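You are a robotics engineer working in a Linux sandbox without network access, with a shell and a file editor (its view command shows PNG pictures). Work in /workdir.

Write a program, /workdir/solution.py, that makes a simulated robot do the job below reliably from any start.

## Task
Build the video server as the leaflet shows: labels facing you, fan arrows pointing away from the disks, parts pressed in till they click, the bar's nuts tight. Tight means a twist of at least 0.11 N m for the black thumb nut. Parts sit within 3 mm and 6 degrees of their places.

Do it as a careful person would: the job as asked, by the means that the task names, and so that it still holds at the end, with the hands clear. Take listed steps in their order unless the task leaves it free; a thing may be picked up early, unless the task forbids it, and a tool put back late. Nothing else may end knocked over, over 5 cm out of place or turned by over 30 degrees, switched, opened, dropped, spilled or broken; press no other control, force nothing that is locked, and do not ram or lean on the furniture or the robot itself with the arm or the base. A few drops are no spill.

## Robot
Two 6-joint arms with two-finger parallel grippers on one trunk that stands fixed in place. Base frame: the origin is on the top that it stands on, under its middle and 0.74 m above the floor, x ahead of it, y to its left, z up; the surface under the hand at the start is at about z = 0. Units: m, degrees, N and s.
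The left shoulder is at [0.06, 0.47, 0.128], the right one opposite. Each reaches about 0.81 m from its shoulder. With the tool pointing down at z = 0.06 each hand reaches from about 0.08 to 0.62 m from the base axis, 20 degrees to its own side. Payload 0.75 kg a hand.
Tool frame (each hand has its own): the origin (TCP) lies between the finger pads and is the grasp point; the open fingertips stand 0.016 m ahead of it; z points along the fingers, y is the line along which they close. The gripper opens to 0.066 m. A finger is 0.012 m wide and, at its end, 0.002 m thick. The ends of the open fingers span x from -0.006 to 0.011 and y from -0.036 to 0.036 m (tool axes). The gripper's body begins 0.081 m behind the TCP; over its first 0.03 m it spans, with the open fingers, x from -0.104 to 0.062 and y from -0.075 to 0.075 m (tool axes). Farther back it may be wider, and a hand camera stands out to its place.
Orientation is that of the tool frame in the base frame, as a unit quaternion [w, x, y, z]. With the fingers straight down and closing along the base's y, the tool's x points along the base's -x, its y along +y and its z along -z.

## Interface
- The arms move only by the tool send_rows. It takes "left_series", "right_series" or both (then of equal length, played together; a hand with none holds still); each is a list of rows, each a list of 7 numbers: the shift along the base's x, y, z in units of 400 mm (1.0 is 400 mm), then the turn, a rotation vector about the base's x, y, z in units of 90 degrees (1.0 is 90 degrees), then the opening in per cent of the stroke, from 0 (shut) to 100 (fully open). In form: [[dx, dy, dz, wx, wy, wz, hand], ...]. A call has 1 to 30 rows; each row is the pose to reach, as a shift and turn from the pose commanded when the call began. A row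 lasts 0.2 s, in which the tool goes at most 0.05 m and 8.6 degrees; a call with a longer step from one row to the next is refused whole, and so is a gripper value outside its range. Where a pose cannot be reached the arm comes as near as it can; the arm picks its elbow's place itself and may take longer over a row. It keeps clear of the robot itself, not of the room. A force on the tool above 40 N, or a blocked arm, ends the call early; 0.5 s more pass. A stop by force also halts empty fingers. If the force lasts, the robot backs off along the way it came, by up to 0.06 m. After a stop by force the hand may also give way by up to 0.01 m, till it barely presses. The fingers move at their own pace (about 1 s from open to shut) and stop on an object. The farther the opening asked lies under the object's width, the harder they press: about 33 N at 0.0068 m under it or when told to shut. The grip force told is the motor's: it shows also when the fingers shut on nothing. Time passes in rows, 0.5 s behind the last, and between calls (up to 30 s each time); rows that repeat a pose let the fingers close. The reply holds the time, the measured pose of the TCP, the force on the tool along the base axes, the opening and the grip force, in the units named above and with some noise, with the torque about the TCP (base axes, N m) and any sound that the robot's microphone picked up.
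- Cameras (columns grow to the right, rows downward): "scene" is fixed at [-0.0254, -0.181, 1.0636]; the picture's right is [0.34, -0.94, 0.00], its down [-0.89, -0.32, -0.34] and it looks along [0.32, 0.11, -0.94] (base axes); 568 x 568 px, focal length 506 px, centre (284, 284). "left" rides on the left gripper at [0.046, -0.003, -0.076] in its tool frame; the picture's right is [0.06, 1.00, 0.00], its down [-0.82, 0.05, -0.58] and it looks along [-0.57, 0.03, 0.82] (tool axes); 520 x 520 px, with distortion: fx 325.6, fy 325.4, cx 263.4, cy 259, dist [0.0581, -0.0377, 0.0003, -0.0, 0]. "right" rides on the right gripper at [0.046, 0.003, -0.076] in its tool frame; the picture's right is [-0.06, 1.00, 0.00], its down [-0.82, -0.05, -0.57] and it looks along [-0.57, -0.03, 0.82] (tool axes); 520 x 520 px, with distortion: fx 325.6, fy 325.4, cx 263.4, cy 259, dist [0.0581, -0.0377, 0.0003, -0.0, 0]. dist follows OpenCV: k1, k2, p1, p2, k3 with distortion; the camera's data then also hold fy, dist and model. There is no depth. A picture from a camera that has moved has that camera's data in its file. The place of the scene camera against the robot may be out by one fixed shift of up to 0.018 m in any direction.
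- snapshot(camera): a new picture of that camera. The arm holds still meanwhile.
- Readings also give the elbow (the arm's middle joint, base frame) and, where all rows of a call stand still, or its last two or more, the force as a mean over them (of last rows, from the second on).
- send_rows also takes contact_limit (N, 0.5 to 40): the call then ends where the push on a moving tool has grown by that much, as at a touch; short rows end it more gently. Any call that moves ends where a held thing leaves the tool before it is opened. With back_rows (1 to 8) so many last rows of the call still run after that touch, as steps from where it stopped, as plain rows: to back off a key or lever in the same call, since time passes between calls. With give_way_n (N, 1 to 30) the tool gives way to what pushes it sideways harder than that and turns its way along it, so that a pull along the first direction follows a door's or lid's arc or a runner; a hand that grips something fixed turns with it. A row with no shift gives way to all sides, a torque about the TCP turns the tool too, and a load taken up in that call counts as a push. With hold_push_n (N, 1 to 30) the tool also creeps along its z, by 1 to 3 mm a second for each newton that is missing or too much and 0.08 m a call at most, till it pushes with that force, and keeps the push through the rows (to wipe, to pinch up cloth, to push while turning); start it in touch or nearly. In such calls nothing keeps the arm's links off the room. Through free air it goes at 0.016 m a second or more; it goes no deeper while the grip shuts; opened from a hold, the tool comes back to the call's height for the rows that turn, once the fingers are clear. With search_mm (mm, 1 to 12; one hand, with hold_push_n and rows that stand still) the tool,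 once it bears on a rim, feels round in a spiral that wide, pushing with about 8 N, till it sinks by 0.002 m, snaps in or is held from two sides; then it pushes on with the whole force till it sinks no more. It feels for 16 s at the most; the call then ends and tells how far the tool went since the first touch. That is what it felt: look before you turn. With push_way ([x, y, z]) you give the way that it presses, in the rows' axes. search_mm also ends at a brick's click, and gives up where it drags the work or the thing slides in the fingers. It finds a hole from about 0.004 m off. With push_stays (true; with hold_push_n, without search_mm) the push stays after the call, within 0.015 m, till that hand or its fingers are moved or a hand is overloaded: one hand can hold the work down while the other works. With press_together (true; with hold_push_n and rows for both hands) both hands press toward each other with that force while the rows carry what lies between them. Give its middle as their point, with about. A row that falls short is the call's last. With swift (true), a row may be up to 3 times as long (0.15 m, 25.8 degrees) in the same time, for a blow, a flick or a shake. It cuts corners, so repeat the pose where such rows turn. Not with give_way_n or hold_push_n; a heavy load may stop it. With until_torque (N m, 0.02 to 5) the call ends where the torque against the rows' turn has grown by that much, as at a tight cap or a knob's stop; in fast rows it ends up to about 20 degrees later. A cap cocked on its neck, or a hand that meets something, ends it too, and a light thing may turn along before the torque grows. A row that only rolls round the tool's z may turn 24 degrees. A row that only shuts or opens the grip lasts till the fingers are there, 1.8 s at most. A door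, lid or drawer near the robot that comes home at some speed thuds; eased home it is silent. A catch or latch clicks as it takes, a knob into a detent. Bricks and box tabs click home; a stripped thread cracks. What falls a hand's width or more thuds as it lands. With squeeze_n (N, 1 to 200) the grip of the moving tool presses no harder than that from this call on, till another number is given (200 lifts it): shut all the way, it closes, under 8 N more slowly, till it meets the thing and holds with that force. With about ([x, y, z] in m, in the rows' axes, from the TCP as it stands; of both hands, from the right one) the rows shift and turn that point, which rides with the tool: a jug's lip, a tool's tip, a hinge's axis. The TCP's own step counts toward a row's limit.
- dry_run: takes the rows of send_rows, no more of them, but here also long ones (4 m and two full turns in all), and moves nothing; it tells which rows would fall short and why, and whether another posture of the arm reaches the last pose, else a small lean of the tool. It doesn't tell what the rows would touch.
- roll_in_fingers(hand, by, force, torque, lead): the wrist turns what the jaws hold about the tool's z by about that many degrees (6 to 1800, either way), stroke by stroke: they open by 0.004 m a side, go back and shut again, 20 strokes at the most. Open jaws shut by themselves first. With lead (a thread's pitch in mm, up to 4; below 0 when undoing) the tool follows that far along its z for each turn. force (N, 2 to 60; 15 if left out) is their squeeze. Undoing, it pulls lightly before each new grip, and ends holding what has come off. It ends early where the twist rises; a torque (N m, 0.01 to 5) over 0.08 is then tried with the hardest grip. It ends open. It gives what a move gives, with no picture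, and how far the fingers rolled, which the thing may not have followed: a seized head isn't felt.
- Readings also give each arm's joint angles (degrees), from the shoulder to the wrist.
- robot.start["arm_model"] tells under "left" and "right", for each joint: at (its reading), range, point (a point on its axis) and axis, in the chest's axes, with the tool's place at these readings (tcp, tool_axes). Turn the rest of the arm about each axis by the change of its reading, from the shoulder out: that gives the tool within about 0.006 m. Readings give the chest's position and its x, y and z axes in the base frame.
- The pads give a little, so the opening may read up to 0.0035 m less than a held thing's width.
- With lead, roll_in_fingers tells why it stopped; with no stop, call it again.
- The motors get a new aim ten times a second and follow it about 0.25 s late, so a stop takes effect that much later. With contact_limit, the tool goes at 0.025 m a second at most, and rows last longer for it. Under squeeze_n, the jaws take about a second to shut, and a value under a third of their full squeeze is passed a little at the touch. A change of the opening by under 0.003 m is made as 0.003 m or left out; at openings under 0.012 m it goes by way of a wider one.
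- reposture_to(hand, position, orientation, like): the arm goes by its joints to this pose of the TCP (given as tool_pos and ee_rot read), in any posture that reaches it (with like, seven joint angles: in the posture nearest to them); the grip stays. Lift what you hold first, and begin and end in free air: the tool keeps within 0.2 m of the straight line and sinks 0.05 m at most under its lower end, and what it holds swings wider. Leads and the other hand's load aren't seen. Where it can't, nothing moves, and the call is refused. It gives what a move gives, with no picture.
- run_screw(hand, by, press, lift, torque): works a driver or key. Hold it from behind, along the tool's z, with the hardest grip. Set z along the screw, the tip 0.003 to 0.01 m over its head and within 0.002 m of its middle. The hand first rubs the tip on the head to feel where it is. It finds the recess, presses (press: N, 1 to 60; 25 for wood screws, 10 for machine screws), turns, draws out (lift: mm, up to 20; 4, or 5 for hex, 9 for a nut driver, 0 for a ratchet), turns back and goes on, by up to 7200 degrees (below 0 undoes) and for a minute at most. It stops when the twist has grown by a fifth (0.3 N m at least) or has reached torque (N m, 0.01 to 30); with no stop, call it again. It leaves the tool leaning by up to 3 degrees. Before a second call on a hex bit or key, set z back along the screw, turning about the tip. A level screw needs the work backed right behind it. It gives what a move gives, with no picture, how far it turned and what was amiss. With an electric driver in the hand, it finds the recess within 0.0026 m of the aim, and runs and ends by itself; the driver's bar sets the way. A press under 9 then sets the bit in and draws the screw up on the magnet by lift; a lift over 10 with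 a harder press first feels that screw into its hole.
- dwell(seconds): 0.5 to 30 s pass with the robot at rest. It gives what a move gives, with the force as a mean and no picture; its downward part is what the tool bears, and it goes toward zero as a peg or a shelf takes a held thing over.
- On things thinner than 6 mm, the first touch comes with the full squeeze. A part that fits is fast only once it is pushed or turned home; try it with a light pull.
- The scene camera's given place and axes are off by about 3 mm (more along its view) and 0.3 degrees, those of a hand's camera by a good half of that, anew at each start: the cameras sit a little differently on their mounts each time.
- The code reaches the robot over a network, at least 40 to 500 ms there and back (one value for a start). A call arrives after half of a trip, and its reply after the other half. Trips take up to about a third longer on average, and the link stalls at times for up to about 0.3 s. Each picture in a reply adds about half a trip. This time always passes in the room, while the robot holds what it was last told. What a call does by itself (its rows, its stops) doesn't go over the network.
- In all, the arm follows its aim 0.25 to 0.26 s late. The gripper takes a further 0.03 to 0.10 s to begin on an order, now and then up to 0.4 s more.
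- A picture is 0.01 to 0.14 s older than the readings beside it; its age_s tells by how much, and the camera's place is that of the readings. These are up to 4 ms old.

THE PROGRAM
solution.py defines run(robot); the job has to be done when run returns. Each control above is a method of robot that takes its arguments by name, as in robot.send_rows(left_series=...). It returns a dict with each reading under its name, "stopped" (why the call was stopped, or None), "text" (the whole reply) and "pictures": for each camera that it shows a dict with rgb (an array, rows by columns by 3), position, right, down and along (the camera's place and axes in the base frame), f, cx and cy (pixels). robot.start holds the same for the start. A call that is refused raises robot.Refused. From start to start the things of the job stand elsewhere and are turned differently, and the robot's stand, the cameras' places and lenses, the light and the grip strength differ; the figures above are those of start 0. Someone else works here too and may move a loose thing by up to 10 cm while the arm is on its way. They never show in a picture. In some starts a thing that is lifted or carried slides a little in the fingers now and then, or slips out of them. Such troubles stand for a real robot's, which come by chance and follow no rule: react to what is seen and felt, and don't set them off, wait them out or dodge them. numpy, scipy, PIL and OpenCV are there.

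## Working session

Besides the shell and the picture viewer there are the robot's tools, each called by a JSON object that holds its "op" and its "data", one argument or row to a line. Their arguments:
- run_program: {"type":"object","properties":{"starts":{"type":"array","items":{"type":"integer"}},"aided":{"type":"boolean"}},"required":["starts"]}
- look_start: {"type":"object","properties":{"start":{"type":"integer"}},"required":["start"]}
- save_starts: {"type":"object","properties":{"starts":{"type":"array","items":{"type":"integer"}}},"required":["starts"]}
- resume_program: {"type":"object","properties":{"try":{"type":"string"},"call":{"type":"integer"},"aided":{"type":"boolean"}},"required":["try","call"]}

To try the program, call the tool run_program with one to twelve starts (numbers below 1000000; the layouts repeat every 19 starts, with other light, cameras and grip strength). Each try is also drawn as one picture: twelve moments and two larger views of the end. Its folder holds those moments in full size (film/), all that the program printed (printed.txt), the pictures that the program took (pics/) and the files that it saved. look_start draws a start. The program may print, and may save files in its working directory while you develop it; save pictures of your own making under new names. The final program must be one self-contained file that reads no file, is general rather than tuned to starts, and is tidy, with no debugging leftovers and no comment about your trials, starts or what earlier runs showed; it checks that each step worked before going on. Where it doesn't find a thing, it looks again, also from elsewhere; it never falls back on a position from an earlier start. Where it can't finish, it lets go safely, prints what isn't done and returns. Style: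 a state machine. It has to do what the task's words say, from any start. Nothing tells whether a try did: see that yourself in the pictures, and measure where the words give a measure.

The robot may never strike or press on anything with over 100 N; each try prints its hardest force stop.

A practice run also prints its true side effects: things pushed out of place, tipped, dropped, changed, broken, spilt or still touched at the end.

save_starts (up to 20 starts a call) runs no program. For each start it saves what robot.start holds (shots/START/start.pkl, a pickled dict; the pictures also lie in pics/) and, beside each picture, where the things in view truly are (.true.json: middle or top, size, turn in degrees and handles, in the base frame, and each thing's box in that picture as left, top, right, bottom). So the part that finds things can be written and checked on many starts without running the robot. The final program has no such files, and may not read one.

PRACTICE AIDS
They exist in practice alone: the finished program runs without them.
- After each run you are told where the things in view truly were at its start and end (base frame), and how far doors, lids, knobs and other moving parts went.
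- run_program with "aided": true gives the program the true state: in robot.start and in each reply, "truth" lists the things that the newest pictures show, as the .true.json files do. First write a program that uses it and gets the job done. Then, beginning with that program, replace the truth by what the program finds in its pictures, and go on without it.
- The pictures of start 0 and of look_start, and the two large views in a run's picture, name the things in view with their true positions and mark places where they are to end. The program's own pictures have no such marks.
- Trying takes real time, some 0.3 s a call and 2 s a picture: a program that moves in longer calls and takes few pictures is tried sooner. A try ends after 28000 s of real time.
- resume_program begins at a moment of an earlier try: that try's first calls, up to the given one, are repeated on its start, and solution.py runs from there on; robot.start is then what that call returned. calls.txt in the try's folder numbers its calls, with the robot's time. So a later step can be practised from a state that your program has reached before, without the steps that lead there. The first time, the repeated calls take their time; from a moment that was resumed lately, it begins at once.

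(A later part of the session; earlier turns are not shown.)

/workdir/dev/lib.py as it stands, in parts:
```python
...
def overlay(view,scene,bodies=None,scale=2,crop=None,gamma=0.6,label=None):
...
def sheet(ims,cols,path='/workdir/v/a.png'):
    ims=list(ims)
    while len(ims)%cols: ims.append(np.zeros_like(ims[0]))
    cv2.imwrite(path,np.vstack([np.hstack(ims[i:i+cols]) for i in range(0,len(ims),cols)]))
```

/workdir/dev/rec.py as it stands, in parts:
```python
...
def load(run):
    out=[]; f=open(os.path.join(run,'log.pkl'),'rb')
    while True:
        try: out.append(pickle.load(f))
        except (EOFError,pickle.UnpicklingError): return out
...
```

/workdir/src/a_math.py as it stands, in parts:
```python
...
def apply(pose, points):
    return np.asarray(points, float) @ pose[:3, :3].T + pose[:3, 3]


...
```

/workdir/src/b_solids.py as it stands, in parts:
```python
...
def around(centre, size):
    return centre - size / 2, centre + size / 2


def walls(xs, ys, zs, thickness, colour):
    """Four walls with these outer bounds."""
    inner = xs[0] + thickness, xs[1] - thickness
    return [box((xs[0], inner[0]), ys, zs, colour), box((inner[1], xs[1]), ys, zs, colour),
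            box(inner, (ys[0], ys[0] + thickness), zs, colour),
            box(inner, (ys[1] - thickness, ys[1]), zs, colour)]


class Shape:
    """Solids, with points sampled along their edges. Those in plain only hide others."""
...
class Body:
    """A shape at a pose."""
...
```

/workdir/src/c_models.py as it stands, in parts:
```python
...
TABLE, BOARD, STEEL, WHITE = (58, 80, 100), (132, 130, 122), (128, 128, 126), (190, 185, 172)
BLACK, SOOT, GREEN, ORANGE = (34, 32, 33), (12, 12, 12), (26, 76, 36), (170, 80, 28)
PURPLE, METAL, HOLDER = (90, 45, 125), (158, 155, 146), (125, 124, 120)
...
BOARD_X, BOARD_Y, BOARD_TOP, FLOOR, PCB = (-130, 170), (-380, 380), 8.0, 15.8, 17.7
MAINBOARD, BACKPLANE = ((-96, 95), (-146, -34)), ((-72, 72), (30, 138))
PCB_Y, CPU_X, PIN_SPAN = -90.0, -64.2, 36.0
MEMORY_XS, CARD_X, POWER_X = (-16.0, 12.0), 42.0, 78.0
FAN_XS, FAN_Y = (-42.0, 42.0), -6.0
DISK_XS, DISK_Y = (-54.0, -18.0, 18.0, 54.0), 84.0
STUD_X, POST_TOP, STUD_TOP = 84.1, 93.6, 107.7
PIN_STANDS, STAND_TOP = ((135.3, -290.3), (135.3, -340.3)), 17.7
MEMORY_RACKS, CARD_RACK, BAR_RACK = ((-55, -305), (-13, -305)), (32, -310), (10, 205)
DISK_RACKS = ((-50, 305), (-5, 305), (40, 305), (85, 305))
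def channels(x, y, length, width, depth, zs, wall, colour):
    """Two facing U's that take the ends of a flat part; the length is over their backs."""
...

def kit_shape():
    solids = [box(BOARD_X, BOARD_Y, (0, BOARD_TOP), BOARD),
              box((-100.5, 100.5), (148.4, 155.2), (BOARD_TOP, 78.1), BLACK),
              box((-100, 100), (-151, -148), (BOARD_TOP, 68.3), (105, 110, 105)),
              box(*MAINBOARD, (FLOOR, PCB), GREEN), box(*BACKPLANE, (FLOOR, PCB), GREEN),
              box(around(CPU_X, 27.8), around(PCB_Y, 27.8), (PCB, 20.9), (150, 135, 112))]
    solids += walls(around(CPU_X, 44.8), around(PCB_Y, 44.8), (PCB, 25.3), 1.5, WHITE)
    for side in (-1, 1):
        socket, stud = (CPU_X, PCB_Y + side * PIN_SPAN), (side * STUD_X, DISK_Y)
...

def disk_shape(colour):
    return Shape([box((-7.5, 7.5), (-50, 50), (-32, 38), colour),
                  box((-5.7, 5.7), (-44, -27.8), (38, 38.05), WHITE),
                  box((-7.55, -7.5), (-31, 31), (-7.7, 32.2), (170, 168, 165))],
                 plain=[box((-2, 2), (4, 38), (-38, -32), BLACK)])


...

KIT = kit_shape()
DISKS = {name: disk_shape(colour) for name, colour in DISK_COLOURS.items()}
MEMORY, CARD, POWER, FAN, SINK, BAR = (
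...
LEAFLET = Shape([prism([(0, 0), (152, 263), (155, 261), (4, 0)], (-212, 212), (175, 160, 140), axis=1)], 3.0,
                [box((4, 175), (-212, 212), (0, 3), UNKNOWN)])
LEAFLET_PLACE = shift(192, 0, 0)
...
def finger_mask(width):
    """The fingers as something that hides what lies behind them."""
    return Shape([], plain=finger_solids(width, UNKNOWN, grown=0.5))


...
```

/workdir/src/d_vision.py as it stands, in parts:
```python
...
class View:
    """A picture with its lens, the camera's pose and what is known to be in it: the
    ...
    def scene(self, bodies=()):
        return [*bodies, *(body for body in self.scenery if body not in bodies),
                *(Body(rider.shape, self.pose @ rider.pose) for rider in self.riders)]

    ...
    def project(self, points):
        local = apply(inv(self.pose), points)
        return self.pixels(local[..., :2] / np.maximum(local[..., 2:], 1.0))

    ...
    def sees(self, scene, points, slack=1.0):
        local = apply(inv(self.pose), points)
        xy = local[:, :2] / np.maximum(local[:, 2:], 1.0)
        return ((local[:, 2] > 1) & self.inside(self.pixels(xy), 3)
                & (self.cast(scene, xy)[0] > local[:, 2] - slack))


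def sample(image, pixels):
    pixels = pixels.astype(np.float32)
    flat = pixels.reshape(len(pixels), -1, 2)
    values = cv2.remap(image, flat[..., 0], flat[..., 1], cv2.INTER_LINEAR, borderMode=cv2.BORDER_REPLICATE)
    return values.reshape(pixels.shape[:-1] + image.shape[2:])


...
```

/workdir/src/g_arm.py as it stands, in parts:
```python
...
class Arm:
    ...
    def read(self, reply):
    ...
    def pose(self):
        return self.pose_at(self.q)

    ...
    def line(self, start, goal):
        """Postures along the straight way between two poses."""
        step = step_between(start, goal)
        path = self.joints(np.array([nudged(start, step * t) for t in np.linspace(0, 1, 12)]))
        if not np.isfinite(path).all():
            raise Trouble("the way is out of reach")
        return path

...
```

```bash
cd /workdir; for s in 1 9; do echo == $s; grep -v "^  inhand\|grip cost" runs/011_start$s/out.txt | tail -n +6 | cut -c1-215 | sed 's/  */ /g'; done
```

```text
== 1
 lift t=30.2 [-0.62 0.06 -2.92 0.31 0.49 0.05] F [ 0.2 -0.4 -8.2] w 17.0 g 29 []
 aim t=36.6 [-0.04 -0.26 1.57 0.02 0.04 0.03] F [ 2.6 -1.4 3.8] w 17.0 g 29 []
 gate t=38.0 [ 0.06 -0.47 8.47 -0.09 0.03 0.05] F [ 1.2 -1.3 4.3] w 17.0 g 29 []
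 down t=39.5 [-0.14 -0.17 1.17 0.02 0.03 0.07] F [ 1.4 -2.6 4.9] w 17.0 g 28 []
nut160 kit 0.56 52 [-0.18 0.04 0.04 0.1 0.05 -0.04] part 0.91 60 [0.91 1.9 0.19 0.01 0. 0.52] [160.91 305.9 14.19]
 down t=49.5 [-0.42 -0.38 0.33 -0.17 -0.3 -0.05] F [ 3. -2.5 4.8] w 30.0 g 0 []
 shut t=50.6 [ 1.58 3.53 0.24 -0.05 -0.34 0.17] F [-2.8 1. 4.8] w 18.1 g 29 []
 in hand [-0.28 -3.88 0.23 0.12 0.32 0.17]
 lift t=53.7 [-0.21 -0.3 -1.61 0.08 0.45 -0.3 ] F [-0.1 -0.2 -6.9] w 18.1 g 29 []
tilt 0 [ 65.5 19.64 82.2 -1.53 78.8 125.64]
 aim t=62.1 [-0.04 -0.81 18.79] ax [0.24 0.2 ] q6 126 F [1.2 0.2 4.1] M [0.23, 0.25, 0.04] w 18.1 g 29 []
 gate t=63.5 [ 0.43 -0.09 9.8 ] ax [0.04 0.34] q6 126 F [-0.3 0.4 6.9] M [0.24, -0.09, 0.03] w 18.1 g 30 []
[([0.251, 0.064, 0.11], 96.0, 0, [0.104, 0.116])]
 turn0 t=67.1 [0.55 0.73 9. ] ax [0.23 0.19] q6 -159 F [ 1.6 -2.6 7.6] M [0.29, 0.08, 0.07] w 18.1 g 29 []
 [([0.251, 0.064, 0.109], 171.0, 0, [0.103, 0.115])]
 back t=71.7 [0.23 1.19 6.6 ] ax [-0.08 0.59] q6 159 F [-0.6 2.1 0.1] M [-0.09, 0.1, 0.0] w 30.1 g 0 []
 seen 0.7672204284946287 0.9037373982759666 [-83.85 83.5 110.45]
 centre t=74.5 [-0.28 -0.18 11.16] ax [-0.27 0.72] q6 160 F [ 4. -11. 2.5] M [0.26, 0.21, 0.02] w 30.1 g 0 []
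 shut t=75.6 [ 0.13 0.12 11.16] ax [-0.18 0.64] q6 159 F [-0.4 0.2 -1.3] M [-0.26, 0.03, -0.03] w 18.4 g 29 []
 turn1 t=79.2 [ 0.1 0.33 10.46] ax [-0.17 0.58] q6 -160 F [ 0.7 -3.1 -0.2] M [0.09, -0.04, 0.01] w 18.1 g 29 []
 [([0.251, 0.064, 0.109], -150.0, 0, [0.103, 0.115])]
 back t=84.3 [-0.1 0.63 10.57] ax [-0.35 0.8 ] q6 159 F [ 1.1 -2.1 -0.6] M [-0.14, -0.17, -0.06] w 30.2 g 0 []
 seen 0.7583149277397893 0.9134954647046433 [-83.85 83.44 109.84]
 shut t=85.7 [ 0.21 0.79 10.51] ax [-0.38 0.8 ] q6 160 F [ 2.6 -7.3 0.5] M [0.34, 0.04, -0.03] w 18.6 g 29 []
 turn2 t=89.8 [-0.2 0.82 10.12] ax [-0.32 0.6 ] q6 -159 F [ 1. -3.3 0.1] M [0.0, -0.03, 0.08] w 18.4 g 28 []
 [([0.251, 0.064, 0.108], -111.0, 0, [0.102, 0.114])]
 back t=94.0 [-0.18 0.57 10.32] ax [-0.37 0.63] q6 159 F [ 1.6 -3. -0.7] M [0.04, 0.17, 0.01] w 30.4 g 0 []
 seen 0.772226328927606 0.9341208977403215 [-83.8 83.42 109.14]
 shut t=95.4 [ 0.36 1.03 10.43] ax [-0.33 0.88] q6 160 F [ 0.7 -3. 0.6] M [0.18, -0.09, -0.01] w 18.7 g 29 []
 turn3 t=99.1 [-0.28 1.08 9.93] ax [-0.35 0.84] q6 -160 F [ 1.5 -2.9 0.2] M [0.02, -0.06, 0.02] w 18.7 g 29 []
 [([0.251, 0.064, 0.107], -71.0, 0, [0.101, 0.113])]
 back t=103.4 [-0.25 0.92 10.53] ax [-0.41 0.79] q6 160 F [ 2.2 -4.8 0.6] M [0.2, 0.23, 0.04] w 29.7 g 0 []
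 seen 0.7732644077455285 0.8346594641856192 [-83.83 83.47 108.94]
 shut t=104.9 [ 0.26 0.83 10.53] ax [-0.41 0.79] q6 160 F [ 2.1 -1.6 -0.7] M [0.13, -0.11, -0.02] w 18.8 g 29 []
 turn4 t=109.0 [-0.26 0.89 10.02] ax [-0.26 0.79] q6 -159 F [ 0.2 -0.7 0.1] M [-0.02, -0.18, 0.03] w 18.8 g 29 []
 [([0.251, 0.064, 0.107], -30.0, 0, [0.101, 0.113])]
 back t=113.2 [-0.14 0.82 10.23] ax [-0.4 0.79] q6 159 F [-0.1 -0.7 -1. ] M [-0.08, -0.07, 0.0] w 29.8 g 0 []
 seen 0.7644358682928862 0.8001983595416917 [-83.75 83.47 108.24]
 centre t=116.3 [ 0.23 -0.11 9.8 ] ax [-0.34 0.88] q6 159 F [ 2.2 -2.9 4.7] M [0.26, 0.25, 0.04] w 29.8 g 0 []
 shut t=117.3 [0.14 0.2 8.69] ax [-0.26 0.97] q6 160 F [-0.8 3.3 5.3] M [-0.12, 0.17, 0.01] w 18.9 g 29 []
 turn5 t=120.9 [0.61 0.15 7.69] ax [-0.23 0.9 ] q6 -160 F [-0.8 1.8 3.8] M [0.1, -0.19, 0.01] w 18.9 g 29 []
 [([0.251, 0.064, 0.106], 10.0, 0, [0.1, 0.112])]
 back t=125.2 [0.01 0.53 6.7 ] ax [-0.43 1.28] q6 159 F [ 1.4 -0.3 2.7] M [0.23, 0.25, 0.04] w 29.9 g 0 []
 seen 0.7696362389840358 0.7720477463867875 [-83.79 83.53 107.42]
 centre t=128.0 [0.16 0.07 8.77] ax [-0.44 1.28] q6 159 F [ 0.8 -1.9 4.4] M [0.33, 0.07, -0.02] w 29.9 g 0 []
 shut t=129.2 [ 0.47 -0.24 8.27] ax [-0.35 1.2 ] q6 159 F [ 1. -3. 8.] M [0.3, 0.08, 0.0] w 18.7 g 29 []
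 turn6 t=133.6 [0.33 0.55 7.16] ax [-0.34 1.32] q6 -158 F [-0.6 0.9 0.1] M [-0.21, 0.2, -0.03] w 18.1 g 29 ['eft hand): the torque grew by the amount asked; the commanded pose is now the measured one']
 [([0.251, 0.064, 0.105], 67.0, 0, [0.099, 0.111])]
 back t=137.9 [-0.4 0.73 7.34] ax [-0.04 1.76] q6 30 F [-0.4 1.1 -1.8] M [0.0, 0.06, 0.01] w 30.2 g 0 []
 seen 0.7269302290142765 0.5556829900940662 [-84.25 83.97 105.76]
 shut t=139.3 [-0.04 -0.08 7.29] ax [-0.14 1.63] q6 30 F [-0.4 2.1 0.1] M [-0.26, -0.09, -0.03] w 18.3 g 29 []
 turn7 t=140.3 [-3.24 2.97 7.29] ax [-0.6 2.53] q6 19 F [-2.7 3.3 5.1] M [0.06, 0.09, -0.25] w 17.6 g 29 ['eft hand): the torque grew by the amount asked; the commanded pose is now the measured one']
 [([0.251, 0.064, 0.105], 68.0, 0, [0.099, 0.111])]
 back t=142.8 [-3.05 3.01 7.5 ] ax [-0.66 2.63] q6 30 F [-1.7 5.2 -2.3] M [-0.33, 0.01, 0.01] w 30.5 g 0 []
 seen 0.7484185892079784 0.6003139360702764 [-84.25 83.94 105.93]
 centre t=145.7 [ 0.21 -0.69 6.78] ax [-0.38 2.38] q6 30 F [ 0.5 -2.1 4.8] M [0.24, 0.23, 0.02] w 30.5 g 0 []
 shut t=146.8 [-0.21 -0.37 5.78] ax [-0.53 2.66] q6 30 F [-0.9 0.1 2.7] M [0.18, 0.08, -0.04] w 18.3 g 29 []
 turn8 t=148.0 [-0.69 0.18 5.69] ax [-0.62 2.74] q6 4 F [-2.5 6. -0.8] M [-0.18, -0.01, -0.17] w 18.1 g 29 ['eft hand): the torque grew by the amount asked; the commanded pose is now the measured one']
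 [([0.251, 0.064, 0.105], 49.0, 0, [0.099, 0.111])]
side 0.880556295936363 [-84.07 83.73 105.89] [([0.251, 0.064, 0.105], 49.0, 0, [0.099, 0.111])]
== 9
 lift t=33.2 [-0.02 0.11 -2.45 0.21 -0.01 0.07] F [ 0.6 -1.3 -8.5] w 17.0 g 33 []
 aim t=40.0 [-0.07 -0.37 0.65 0.08 0.11 -0.08] F [ 12.9 -20.3 2.5] w 17.0 g 33 []
 gate t=41.5 [-0.01 -0.21 9.74 -0.03 0.11 -0.05] F [ 12.3 -19.5 1.7] w 17.0 g 33 []
 down t=43.0 [-0.16 0.18 -0.66 -0.04 0.12 -0.05] F [ 9.5 -16. 2.2] w 17.0 g 33 []
nut145 kit 0.58 69 [-0.42 0.04 -0.08 0.01 0.12 -0.01] part 0.96 60 [ 0.85 0.74 0.18 0.03 -0.01 0.52] [145.85 310.74 14.18]
 down t=53.2 [-1.17 0.89 -0.08 -0.1 -0.16 -0.03] F [-2.4 1.7 4.5] w 29.8 g 0 []
 shut t=54.4 [ 0.22 3.47 -0.24 -0.02 -0.3 0.44] F [-3.2 2.9 3.9] w 18.9 g 33 []
 in hand [-1.43 -3.16 -0.24 0.13 0.27 0.44]
 lift t=57.6 [-0.03 0.14 0.19 -0.08 0.12 0.14] F [ 1.3 -1.9 -7.4] w 18.9 g 33 []
tilt 2 [ 50.96 52.43 24.63 3.17 100.14 40.01]
 aim t=65.0 [-1.65 0.54 11.59] ax [ 1.13 -1.15] q6 40 F [ 7.7 -8.9 4. ] M [0.32, 0.13, 0.01] w 18.9 g 33 []
 gate t=66.4 [-1.52 0.38 9.27] ax [ 1.33 -1.51] q6 40 F [ 19.7 -24.6 2.8] M [0.47, 0.17, -0.02] w 18.9 g 33 []
[([0.419, 0.014, 0.11], 8.0, 0, [0.104, 0.116])]
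 turn0 t=69.5 [0.32 1.28 9.62] ax [ 2.17 -2.04] q6 -159 F [ -0.1 -0.1 -11.8] M [-0.26, -0.34, 0.08] w 18.9 g 33 []
 [([0.417, 0.016, 0.11], 167.0, 0, [0.104, 0.116])]
 back t=74.0 [-0.46 2.21 12.64] ax [ 2.01 -1.94] q6 159 F [ 9.2 -12.1 0.9] M [0.15, 0.01, -0.06] w 29.8 g 0 []
 seen 0.6580258440249166 0.7782472928910418 [ 83.8 83.74 110.48]
 shut t=75.8 [-0.38 0.69 12.45] ax [ 1.5 -1.7] q6 159 F [ 6.4 -7.7 -0.2] M [0.14, 0.12, -0.02] w 18.9 g 33 []
 turn1 t=80.0 [-0.19 1.03 12.85] ax [ 1.45 -1.81] q6 -159 F [ 3.9 -4.6 0.2] M [0.27, 0.32, 0.07] w 18.9 g 33 []
 [([0.417, 0.016, 0.109], -150.0, 0, [0.103, 0.115])]
 back t=84.4 [-0.6 1.46 8.94] ax [ 1.33 -1.56] q6 159 F [ 2.1 -2.3 -4.2] M [-0.27, -0.15, 0.0] w 29.8 g 0 []
 seen 0.6439175282753701 0.8025310062685796 [ 83.87 83.79 109.59]
 centre t=87.6 [-0.77 1.16 8.13] ax [ 0.93 -1. ] q6 160 F [ 15.6 -18.6 1.5] M [0.07, 0.01, 0.01] w 29.8 g 0 []
 shut t=89.1 [-0.53 1.55 9.72] ax [ 1.23 -1.36] q6 160 F [ 18.6 -23.1 3.4] M [0.27, 0.23, -0.03] w 18.6 g 33 []
 turn2 t=93.3 [-0.15 1.71 9.79] ax [ 1.02 -1.59] q6 -160 F [ -9.5 11.1 -12.3] M [-0.38, -0.14, 0.05] w 18.0 g 33 []
 [([0.417, 0.017, 0.108], -102.0, 0, [0.102, 0.114])]
 back t=97.7 [-0.7 0.93 16.5 ] ax [ 1.37 -1.75] q6 160 F [ 3.7 -4.1 0.9] M [0.11, -0.03, -0.01] w 30.1 g 0 []
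 seen 0.6633788279296894 0.7479367147828548 [ 83.94 83.79 108.75]
 centre t=100.9 [-0.08 2.14 7.69] ax [ 0.85 -1.4 ] q6 159 F [ 20.2 -23.8 3.5] M [0.34, 0.16, 0.01] w 30.1 g 0 []
 shut t=102.2 [-0.76 2.15 7.68] ax [ 1.06 -1.69] q6 159 F [ 19.1 -22.7 3.1] M [0.36, 0.25, 0.04] w 18.3 g 33 []
 turn3 t=106.0 [-1.8 2.11 9.69] ax [ 0.81 -1.68] q6 -160 F [-14.4 16.5 -14.6] M [-0.18, -0.08, 0.03] w 18.3 g 33 []
 [([0.416, 0.017, 0.109], -66.0, 1, [0.103, 0.115])]
 back t=110.5 [-0.04 1.17 10.77] ax [ 1.26 -1.99] q6 159 F [ 12.6 -15.7 1.3] M [0.05, -0.05, -0.03] w 30.1 g 0 []
 seen 0.6481043120456905 0.7307236211482753 [ 83.99 83.74 108.11]
 centre t=113.7 [-0.46 1.78 6.61] ax [ 0.91 -1.46] q6 159 F [ 18.5 -21.6 3.5] M [0.27, 0.1, 0.01] w 30.1 g 0 []
 shut t=114.8 [-0.93 2. 6.4 ] ax [ 1.12 -1.75] q6 159 F [ 19.6 -23.9 3.8] M [0.27, 0.43, -0.06] w 18.3 g 33 []
 turn4 t=118.6 [-0.45 1.84 7.35] ax [ 0.76 -2.04] q6 -160 F [-1.4 1.9 -9.6] M [0.04, 0.14, -0.02] w 18.0 g 33 []
 [([0.417, 0.017, 0.107], -30.0, 0, [0.101, 0.113])]
 back t=123.1 [-1.4 1.05 15.54] ax [ 1.12 -2.34] q6 160 F [-7.7 11. -5.7] M [-0.34, -0.16, 0.01] w 30.1 g 0 []
 seen 0.6702725951488036 0.6072029331025951 [ 83.85 83.85 108.11]
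 centre t=126.4 [-1.06 1.16 5.93] ax [ 0.64 -2.01] q6 159 F [ 8.3 -11.5 -1.6] M [-0.18, -0.01, 0.06] w 30.1 g 0 []
 shut t=127.5 [-0.84 1.46 6.12] ax [ 0.85 -2.3 ] q6 159 F [ 18.1 -23.3 3.5] M [0.35, 0.34, -0.01] w 18.3 g 33 []
 turn5 t=131.2 [-1.54 1.83 8.73] ax [ 0.76 -2.44] q6 -160 F [ 6.3 -8.8 -3.5] M [0.33, 0.38, -0.01] w 18.3 g 33 []
 [([0.416, 0.017, 0.108], 6.0, 1, [0.102, 0.114])]
 back t=135.7 [-0.47 1.77 12.64] ax [ 1.23 -2.58] q6 160 F [ 9.7 -11.2 1.6] M [0.17, 0.18, -0.03] w 30.1 g 0 []
 seen 0.6423058701536554 0.6646422960959553 [ 83.96 83.91 107.64]
 centre t=138.9 [-0.85 2.19 6.07] ax [ 0.82 -2.16] q6 160 F [ 18.3 -23.1 3.9] M [0.31, 0.14, -0.02] w 30.1 g 0 []
 shut t=140.1 [-1.15 2.09 6.37] ax [ 0.82 -2.16] q6 160 F [-1.6 4.6 -4.8] M [-0.17, -0.16, 0.04] w 18.3 g 33 []
 turn6 t=144.2 [-0.54 2.28 6.74] ax [ 0.6 -2.53] q6 -160 F [-10.4 13.8 -13.2] M [-0.35, -0.16, 0.03] w 18.3 g 33 []
 [([0.417, 0.018, 0.105], 43.0, 0, [0.099, 0.111])]
 back t=148.7 [-1.54 2.14 10.43] ax [ 0.96 -2.7 ] q6 159 F [-0.3 -0.4 -4.8] M [-0.1, -0.11, 0.0] w 30.1 g 0 []
 seen 0.6580153016126633 0.6314341162288811 [ 83.98 83.86 107.16]
 centre t=152.0 [-1.22 1.65 6.3 ] ax [ 0.5 -2.35] q6 159 F [ 18.6 -23.8 3.2] M [0.34, 0.15, -0.02] w 30.1 g 0 []
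 shut t=153.1 [-0.9 1.95 6.82] ax [ 0.67 -2.33] q6 159 F [-3.3 3.4 -3.6] M [-0.13, -0.07, 0.02] w 18.3 g 33 []
 turn7 t=154.8 [-1.45 2.93 6.4 ] ax [ 0.57 -2.62] q6 104 F [-5.1 7.3 -0.1] M [0.41, 0.22, -0.27] w 18.3 g 33 ['eft hand): the torque grew by the amount asked; the commanded pose is now the measured one']
 [([0.417, 0.018, 0.105], -17.0, 0, [0.099, 0.111])]
 back t=158.3 [-1.51 5.3 6.13] ax [ 0.52 -2.76] q6 30 F [ 5.9 -7.4 3. ] M [0.15, 0.28, -0.04] w 30.1 g 0 []
 seen 0.22955160577371977 0.1603920174449556 [ 84.25 84.08 108.84]
 centre t=161.6 [0.05 1.42 8.51] ax [ 0.42 -2.61] q6 30 F [ 18.3 -21.1 2.7] M [0.17, 0.17, -0.03] w 30.1 g 0 []
 shut t=162.8 [1.53 3.23 8.43] ax [ 0.34 -2.47] q6 31 F [ 17.3 -18.8 1.8] M [0.39, 0.16, -0.05] w 18.3 g 33 []
 turn8 t=163.9 [1.46 3.03 8.31] ax [ 0.57 -2.75] q6 24 F [ 15.6 -18.1 9.5] M [0.47, 0.08, -0.33] w 18.3 g 33 ['eft hand): the torque grew by the amount asked; the commanded pose is now the measured one']
 [([0.417, 0.018, 0.105], -26.0, 0, [0.099, 0.111])]
 back t=166.8 [1.06 3.56 8.81] ax [ 0.48 -2.72] q6 30 F [ 8.1 -9.2 3. ] M [0.27, 0.16, -0.03] w 30.4 g 0 []
 seen 0.24855720260061526 0.1310620847127594 [ 84.17 84.02 109.51]
 centre t=169.9 [0.25 1.82 9.12] ax [ 0.39 -2.6 ] q6 30 F [ 19. -22.4 3.7] M [0.28, 0.22, 0.03] w 30.4 g 0 []
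 shut t=171.1 [ 1.16 3.31 10.62] ax [ 0.4 -2.59] q6 30 F [-1.3 1.9 -2.1] M [0.0, -0.04, -0.06] w 18.6 g 33 []
 turn9 t=172.2 [ 1.14 2.95 10.32] ax [ 0.39 -2.6 ] q6 20 F [ 16.8 -18.2 8.7] M [0.3, 0.26, -0.2] w 18.6 g 33 ['eft hand): the torque grew by the amount asked; the commanded pose is now the measured one']
 [([0.417, 0.018, 0.105], -28.0, 0, [0.099, 0.111])]
side 0.36374530384151604 [ 83.53 84.25 103.8 ] [([0.417, 0.018, 0.105], -28.0, 0, [0.099, 0.111])]
```

```bash
cd /workdir && for s in 12; do echo == $s; grep -v "^  inhand\|grip cost" runs/011_start$s/out.txt | tail -n +13 | cut -c1-200 | sed 's/  */ /g' | head -50; done
```

```text
== 12
 in hand [-0.83 -1.04 0.09 0.04 -0.16 -0.1 ]
 lift t=59.6 [ 0. 0.72 -0.84 0.24 0.05 -0.3 ] F [ 1.1 -0.1 -8.1] w 18.3 g 33 []
tilt 0 [ 47.62 42.37 43.84 1.22 95.54 128.09]
 aim t=73.6 [-1.02 1.33 15.59] ax [-0.25 0.27] q6 128 F [-13.4 15.2 -1.7] M [-0.23, -0.26, -0.02] w 18.3 g 33 []
 gate t=75.1 [-0.63 0.93 15.26] ax [ 0.2 -0.26] q6 128 F [ 6.3 -5.9 19.9] M [0.24, 0.28, -0.01] w 17.9 g 33 []
[([0.419, 0.066, 0.114], -23.0, 0, [0.108, 0.12])]
 search t=92.3 [-0.83 -1.09 10.02] ax [ 0.64 -0.78] q6 128 F [ 13.4 -12. 19.1] M [0.42, 0.11, 0.01] w 17.9 g 33 ['the left tool went since the first touch: [-0.0005, -0.0019, -0.0053]']
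[([0.419, 0.064, 0.11], -27.0, 0, [0.104, 0.116])]
 turn0 t=97.0 [ 0.91 -0.97 9.35] ax [ 0.93 -0.58] q6 -160 F [ 12.6 -11.9 3.9] M [0.22, 0.24, 0.04] w 18.3 g 18 []
 [([0.419, 0.064, 0.109], 46.0, 0, [0.103, 0.115])]
 back t=102.2 [-0.98 -0.38 9.6 ] ax [ 0.63 -0.31] q6 159 F [ 4. -3.8 1.8] M [0.29, 0.1, -0.02] w 30.4 g 0 []
 seen 0.6697996746282308 0.7370049925255935 [ 83.41 83.64 109.97]
 shut t=104.1 [-0.66 0.01 9.67] ax [ 0.5 -0.5] q6 159 F [ 11.5 -12.8 6.2] M [0.35, 0.19, -0.01] w 18.7 g 16 []
 turn1 t=107.9 [-0.45 -0.27 8.98] ax [ 0.64 -0.27] q6 -159 F [-4.5 6.9 0.1] M [-0.07, -0.12, 0.02] w 18.3 g 16 []
 [([0.419, 0.064, 0.109], 85.0, 0, [0.103, 0.115])]
 back t=112.7 [-0.84 -0.19 10.38] ax [ 0.66 -0.47] q6 159 F [-2.5 2.8 -1. ] M [-0.1, 0.03, -0.04] w 30.4 g 0 []
 seen 0.6744947543451019 0.7519854213401763 [ 83.45 83.56 109.43]
 shut t=114.6 [-0.7 -0.14 10.47] ax [ 0.56 -0.39] q6 159 F [ 5. -6.2 2.9] M [0.32, 0.22, -0.04] w 18.7 g 16 []
 turn2 t=118.2 [-0.32 -0.18 10.01] ax [ 0.82 -0.42] q6 -159 F [ 1.4 -0.2 0.1] M [-0.11, -0.09, 0.03] w 18.7 g 16 []
 [([0.419, 0.064, 0.108], 124.0, 0, [0.102, 0.114])]
 back t=122.6 [-2.41 -0.15 8.96] ax [ 0.4 -0.42] q6 159 F [-7.3 7.1 -3.2] M [-0.15, -0.27, -0.02] w 29.6 g 0 []
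 seen 0.7035567868200029 0.6872850996348498 [ 83.55 83.46 109.08]
 centre t=125.7 [-0.4 0.76 7.65] ax [0.08 0.11] q6 159 F [ 16.4 -18.9 2.7] M [0.18, 0.3, 0.01] w 29.6 g 0 []
 shut t=127.0 [-0.91 0.73 6.44] ax [-0.05 -0.08] q6 159 F [ 15.3 -16. 0.3] M [0.18, 0.35, -0.01] w 19.1 g 16 []
 turn3 t=130.6 [-1.26 0.19 5.96] ax [ 0.09 -0.1 ] q6 -160 F [ 18.5 -22.2 1.6] M [0.37, 0.17, 0.04] w 19.1 g 15 []
 [([0.419, 0.064, 0.107], 165.0, 0, [0.101, 0.113])]
 back t=135.8 [-1.3 1.44 10.25] ax [ 0.11 -0.06] q6 159 F [ 13.1 -15.4 2. ] M [0.29, 0.17, -0.01] w 30.0 g 0 []
 seen 0.6516636982935826 0.7379524367098326 [ 83.43 83.54 108.19]
 centre t=138.8 [-1.09 1.34 7. ] ax [-0.27 0.36] q6 159 F [ 18.8 -20.8 2.5] M [0.23, 0.31, -0.03] w 30.0 g 0 []
 shut t=140.1 [-1.15 1.19 7.13] ax [-0.05 0.08] q6 159 F [ 18.7 -20.7 3. ] M [0.21, 0.35, -0.02] w 19.1 g 16 []
 turn4 t=143.8 [-1.61 1.02 7.23] ax [-0.03 0.29] q6 -160 F [ 4.8 -5.6 -0.9] M [-0.05, -0.1, 0.06] w 19.1 g 16 []
 [([0.419, 0.065, 0.107], -152.0, 0, [0.101, 0.113])]
 back t=148.6 [-1.54 0.89 8.45] ax [0.1 0.1] q6 159 F [ 10.9 -11.2 1.1] M [0.08, 0.18, 0.01] w 30.0 g 0 []
 seen 0.6568695564412832 0.733830294260824 [ 83.39 83.67 107.88]
 centre t=151.6 [-1.42 0.05 6.87] ax [-0.39 0.39] q6 159 F [ 9.8 -12.1 1.2] M [0.26, 0.06, -0.02] w 30.0 g 0 []
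 shut t=153.0 [-0.68 -0.09 6.8 ] ax [-0.17 0.1 ] q6 159 F [ 5.7 -6.2 -0.3] M [-0.05, -0.32, 0.04] w 19.1 g 16 []
 turn5 t=156.7 [-0.37 -0.17 6.91] ax [-0.08 0.14] q6 -160 F [ 12.5 -14.4 0.5] M [0.22, 0.26, 0.03] w 18.3 g 16 []
 [([0.418, 0.065, 0.106], -103.0, 0, [0.1, 0.112])]
 back t=161.9 [-0.78 1.56 6.68] ax [-0.23 0.42] q6 159 F [ 12.7 -13.6 0.6] M [0.14, 0.1, -0.04] w 30.4 g 0 []
 seen 0.675992186786667 0.7017130691126486 [ 83.44 83.59 107.3 ]
 centre t=164.9 [-0.87 1.19 9.63] ax [-0.62 0.68] q6 159 F [ 3. -2.8 4.3] M [0.31, 0.17, -0.03] w 30.4 g 0 []
 shut t=166.4 [-0.75 -0.06 7.25] ax [-0.5 0.46] q6 159 F [-4.3 3.8 0.3] M [-0.21, -0.24, 0.05] w 18.3 g 16 []
 turn6 t=170.1 [ 1.37 -0.54 6.41] ax [-0.02 0.47] q6 -159 F [ 13.8 -15.5 3.6] M [0.32, 0.15, 0.12] w 18.7 g 17 []
 [([0.418, 0.065, 0.105], -46.0, 0, [0.099, 0.111])]
 back t=175.2 [ 7.65 19.43 4.5 ] ax [-1.43 2.76] q6 156 F [-4.6 11.1 4. ] M [0.39, 0.12, -0.44] w 30.0 g 1 []
 seen 0.23026143863823367 0.28428083141654786 [ 83.99 83.62 102.77]
 centre t=179.0 [ 8.87 18.19 4.74] ax [-2.68 4.44] q6 157 F [11.6 -4.5 6.7] M [0.33, 0.44, -0.3] w 30.0 g 0 []
 shut t=181.1 [ 5.01 12.13 4.79] ax [-2.22 3.91] q6 158 F [1.2 2.8 0.2] M [0.2, 0.36, -0.07] w 0.0 g 2 []
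 turn7 t=184.8 [8.79 9.96 5.48] ax [-1.28 3.27] q6 -159 F [13. -9. 3.1] M [0.29, 0.28, 0.09] w 0.0 g 2 []
 [([0.43, 0.056, 0.105], -49.0, 0, [0.099, 0.111])]
```

```bash
cd /workdir && python - <<'EOF'
import re
s=open('src/c_models.py').read()
a=s.index('def kit_shape():'); b=s.index('def disk_shape')
new='''def chassis_shape():
    solids = [box((-100.5, 100.5), (148.4, 155.2), (BOARD_TOP, 78.1), BLACK),
              box((-100, 100), (-151, -148), (BOARD_TOP, 68.3), (105, 110, 105)),
              box(*MAINBOARD, (FLOOR, PCB), GREEN), box(*BACKPLANE, (FLOOR, PCB), GREEN),
              box(around(CPU_X, 27.8), around(PCB_Y, 27.8), (PCB, 20.9), (150, 135, 112))]
    solids += walls(around(CPU_X, 44.8), around(PCB_Y, 44.8), (PCB, 25.3), 1.5, WHITE)
    plain = [box((-100, 100), (-150, 150), (BOARD_TOP, FLOOR), STEEL)]
    for side in (-1, 1):
        socket, stud = (CPU_X, PCB_Y + side * PIN_SPAN), (side * STUD_X, DISK_Y)
        solids += [rod(socket, 9.5, (PCB, 25.6), WHITE), rod(socket, 4.1, (25.6, 25.65), SOOT),
                   rod(stud, 4.9, (POST_TOP, STUD_TOP), (160, 145, 110)),
                   rod(stud, 10.4, (POST_TOP - 0.1, POST_TOP), METAL),
                   box(around(side * 98.4, 2), (-148, 150), (BOARD_TOP, 27.9), STEEL)]
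        plain.append(rod(stud, 8.9, (FLOOR, POST_TOP - 0.1), (90, 110, 95)))
    for x, length in (*((x, 68) for x in MEMORY_XS), (CARD_X, 92)):
        solids.append(box(around(x, 8.1), around(PCB_Y, length), (PCB, 24), BLACK))
        solids += channels(x, PCB_Y, length + 5.8, 7.3, 6, (PCB, 34.8), 2, WHITE)
    solids += walls(around(POWER_X, 32.5), around(PCB_Y, 97.5), (PCB, 27.8), 3, BLACK)
    for x in FAN_XS:
        solids += walls(around(x, 65.9), around(FAN_Y, 30.8), (FLOOR, 30.9), 2.6, BLACK)
    for x in DISK_XS:
        solids += [box(around(x, 10.5), (DISK_Y - 39, DISK_Y - 6), (PCB, 23), BLACK),
                   box(around(x, 9.5), (DISK_Y + 0.4, DISK_Y + 40), (PCB, 22.6), BLACK)]
        solids += channels(x, DISK_Y, 106, 20.7, 12.8, (PCB, 56), 2.6, BLACK)
    return Shape(solids, 3.0, plain)


def tray_shape():
    """The board that the kit lies on, with its racks."""
    solids = [box(BOARD_X, BOARD_Y, (0, BOARD_TOP), BOARD)]
    for x, y, length in ((-100.2, -205, 27.4), (-100.2, 205, 22.3), (-80.2, -305.2, 37.6), (-80.2, 305.1, 32.4)):
        solids.append(box(around(x, 10.6), around(y, length), (BOARD_TOP, 8.1), (175, 172, 160)))
    for stand in PIN_STANDS:
        solids += [rod(stand, 12.4, (BOARD_TOP, STAND_TOP), HOLDER),
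                   rod(stand, 4.6, (STAND_TOP, STAND_TOP + 0.05), (60, 60, 58))]
    plain = [box(around(BAR_RACK[0] + side * 60, 5), around(BAR_RACK[1], 26), (BOARD_TOP, 17), HOLDER)
             for side in (-1, 1)]
    for rack in MEMORY_RACKS:
        plain += channels(*rack, 74, 7, 6, (BOARD_TOP, 25), 2, HOLDER)
    plain += channels(*CARD_RACK, 98, 7, 6, (BOARD_TOP, 28), 2, HOLDER)
    for rack in DISK_RACKS:
        plain += channels(*rack, 106, 21, 12, (BOARD_TOP, 30), 2.5, HOLDER)
    return Shape(solids, 3.0, plain)


'''
s=s[:a]+new+s[b:]
s=s.replace("KIT = kit_shape()\n","CHASSIS, TRAY = chassis_shape(), tray_shape()\nTABLE_TOP = Shape([], plain=[box((-420, 420), (-700, 700), (-20, 0), TABLE)])\n")
open('src/c_models.py','w').write(s)
EOF
cat > dev/surveys.py <<'EOF'
import pickle,glob,json
exec(open('/workdir/dev/lib.py').read())
def truth(start):
    T=[]
    for f in glob.glob(f'/workdir/shots/{start%19}/pics/*.true.json'):
        for t in json.load(open(f))['things']:
            c=np.array(t['centre'])*1e3
            if not any(n==t['name'] and norm(c-d)<3 for n,d,*_ in T): T.append((t['name'],c,t.get('yaw'),t.get('tilt')))
    o=[c for n,c,*_ in T if n=='disk clamp bar'][0]-[10,205,20]; o[2]=0
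    return [(n,c-o,y,t) for n,c,y,t in T]
RUNS={int(p.split('start')[1].split('/')[0]):p for p in sorted(glob.glob('/workdir/runs/00[79]_start*/survey.pkl'))}
def views_of(start,scenery):
    d=pickle.load(open(RUNS[start],'rb')); V=[]
    for side in d:
        for v in d[side]['views']:
            p=dict(rgb=cv2.imdecode(v['png'],1),f=v['f'][0],fy=v['f'][1],cx=v['c'][0],cy=v['c'][1],dist=v['lens'])
            V.append(View(p,v['pose'],scenery,[Body(finger_mask(66),inv(d[side]['mount']))])); V[-1].side=side
    return V,d
EOF
python - <<'EOF'
exec(open('/workdir/dev/surveys.py').read())
I=np.eye(4); sc=[Body(CHASSIS,I),Body(TRAY,I),Body(TABLE_TOP,I),Body(LEAFLET,LEAFLET_PLACE)]
V,d=views_of(9,sc)
sheet([overlay(v,v.scene(),sc,scale=1,label=k) for k,v in enumerate(V)][:16],4)
EOF
```

```text
(no output)
```

View /workdir/v/a.png

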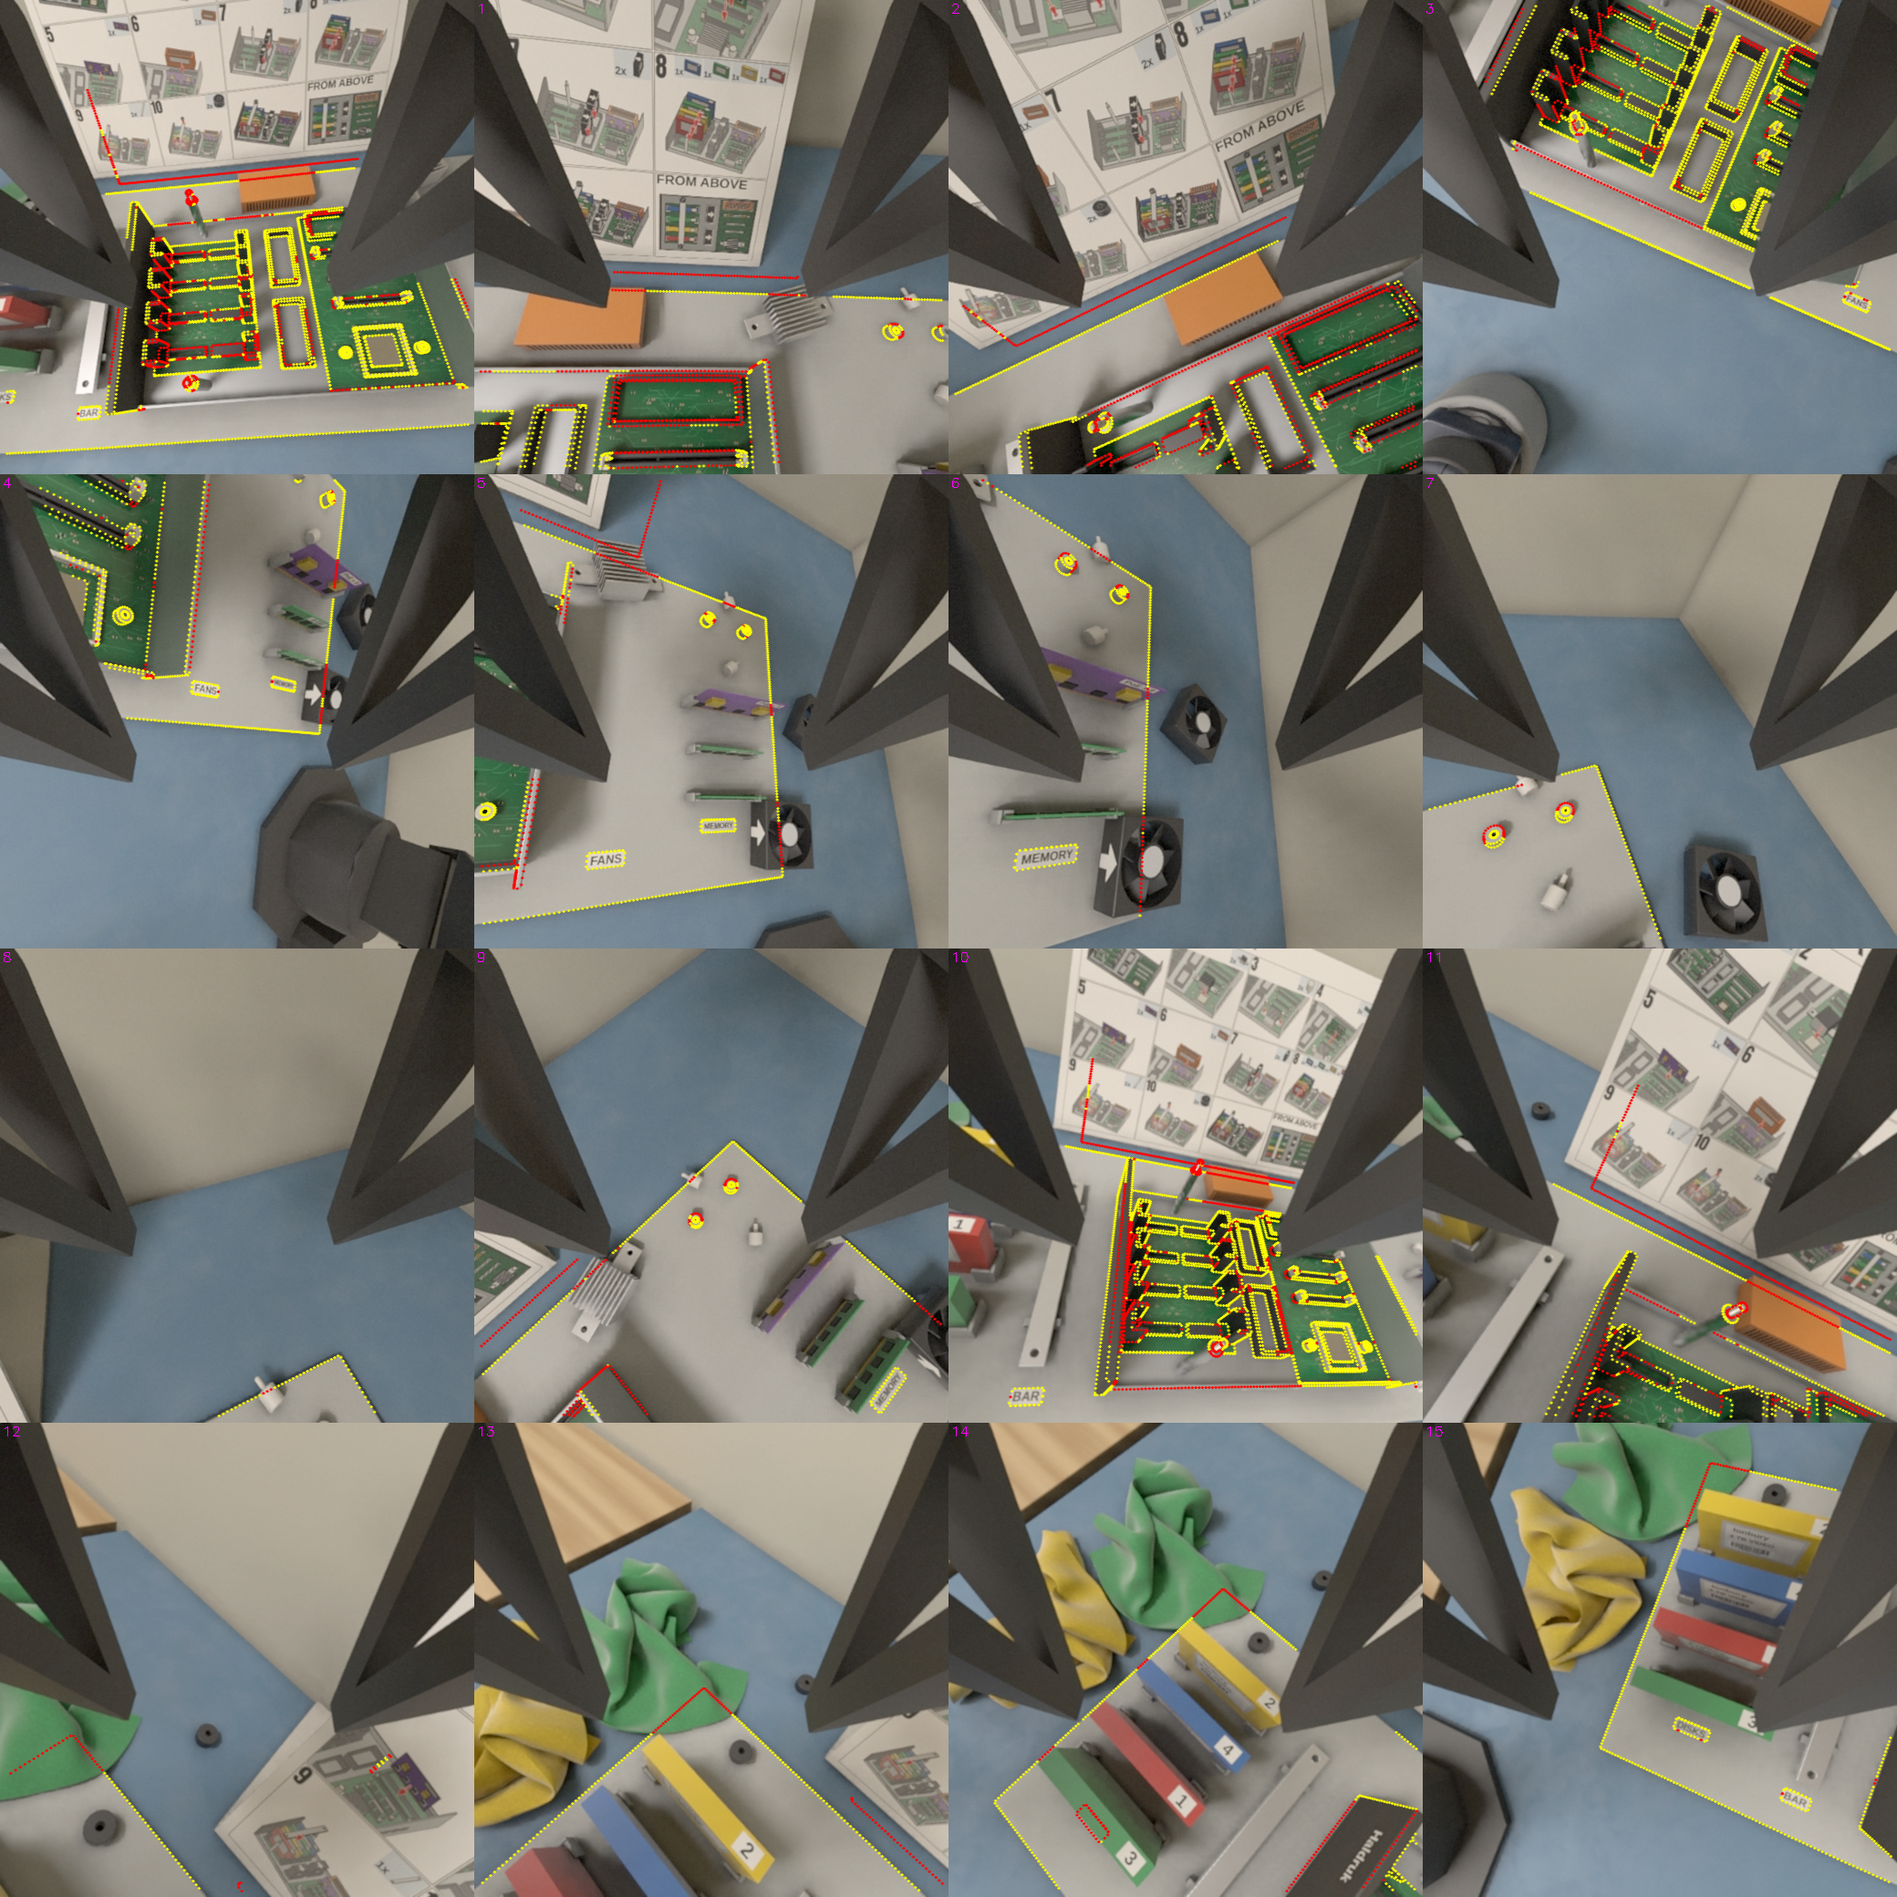

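```bash
cd /workdir && python - <<'EOF'
exec(open('/workdir/dev/surveys.py').read())
I=np.eye(4); sc=[Body(CHASSIS,I),Body(TRAY,I),Body(TABLE_TOP,I)]
ims=[]
for s in sorted(RUNS):
    V,d=views_of(s,sc); base=d['right']['base']
    xs,ys=np.arange(800,-100,-2.5),np.arange(600,-750,-2.5)
    P=np.stack(np.meshgrid(xs,ys,[0],indexing='ij'),-1).reshape(-1,3); K=apply(base,P); K[:,2]=0
    acc=np.zeros((len(P),3)); wt=np.zeros(len(P))
    for v in V:
        ok=v.sees(v.scene()[-1:],K); px=v.project(K); c=sample(v.rgb.astype(np.float32),px.reshape(len(xs),len(ys),2)).reshape(-1,3)
        r=K-v.pose[:3,3]; w=ok*(np.abs(r[:,2])/norm(r,axis=1))**12; acc+=c*w[:,None]; wt+=w
    im=(255*(acc/np.maximum(wt,1e-12)[:,None]/255)**.7).reshape(len(xs),len(ys),3).astype(np.uint8)[...,::-1].copy()
    for x in range(0,800,100): cv2.line(im,(0,int((800-x)/2.5)),(540,int((800-x)/2.5)),(0,255,255) if x==700 else (90,90,90),1)
    for y in range(-700,600,100): cv2.line(im,(int((600-y)/2.5),0),(int((600-y)/2.5),360),(0,255,255) if y==-600 else (90,90,90),1)
    cv2.putText(im,'%d %s'%(s,(-base[:2,3]).round()),(2,14),0,.5,(255,0,255)); ims.append(im)
sheet(ims,3)
EOF
```

```text
(no output)
```

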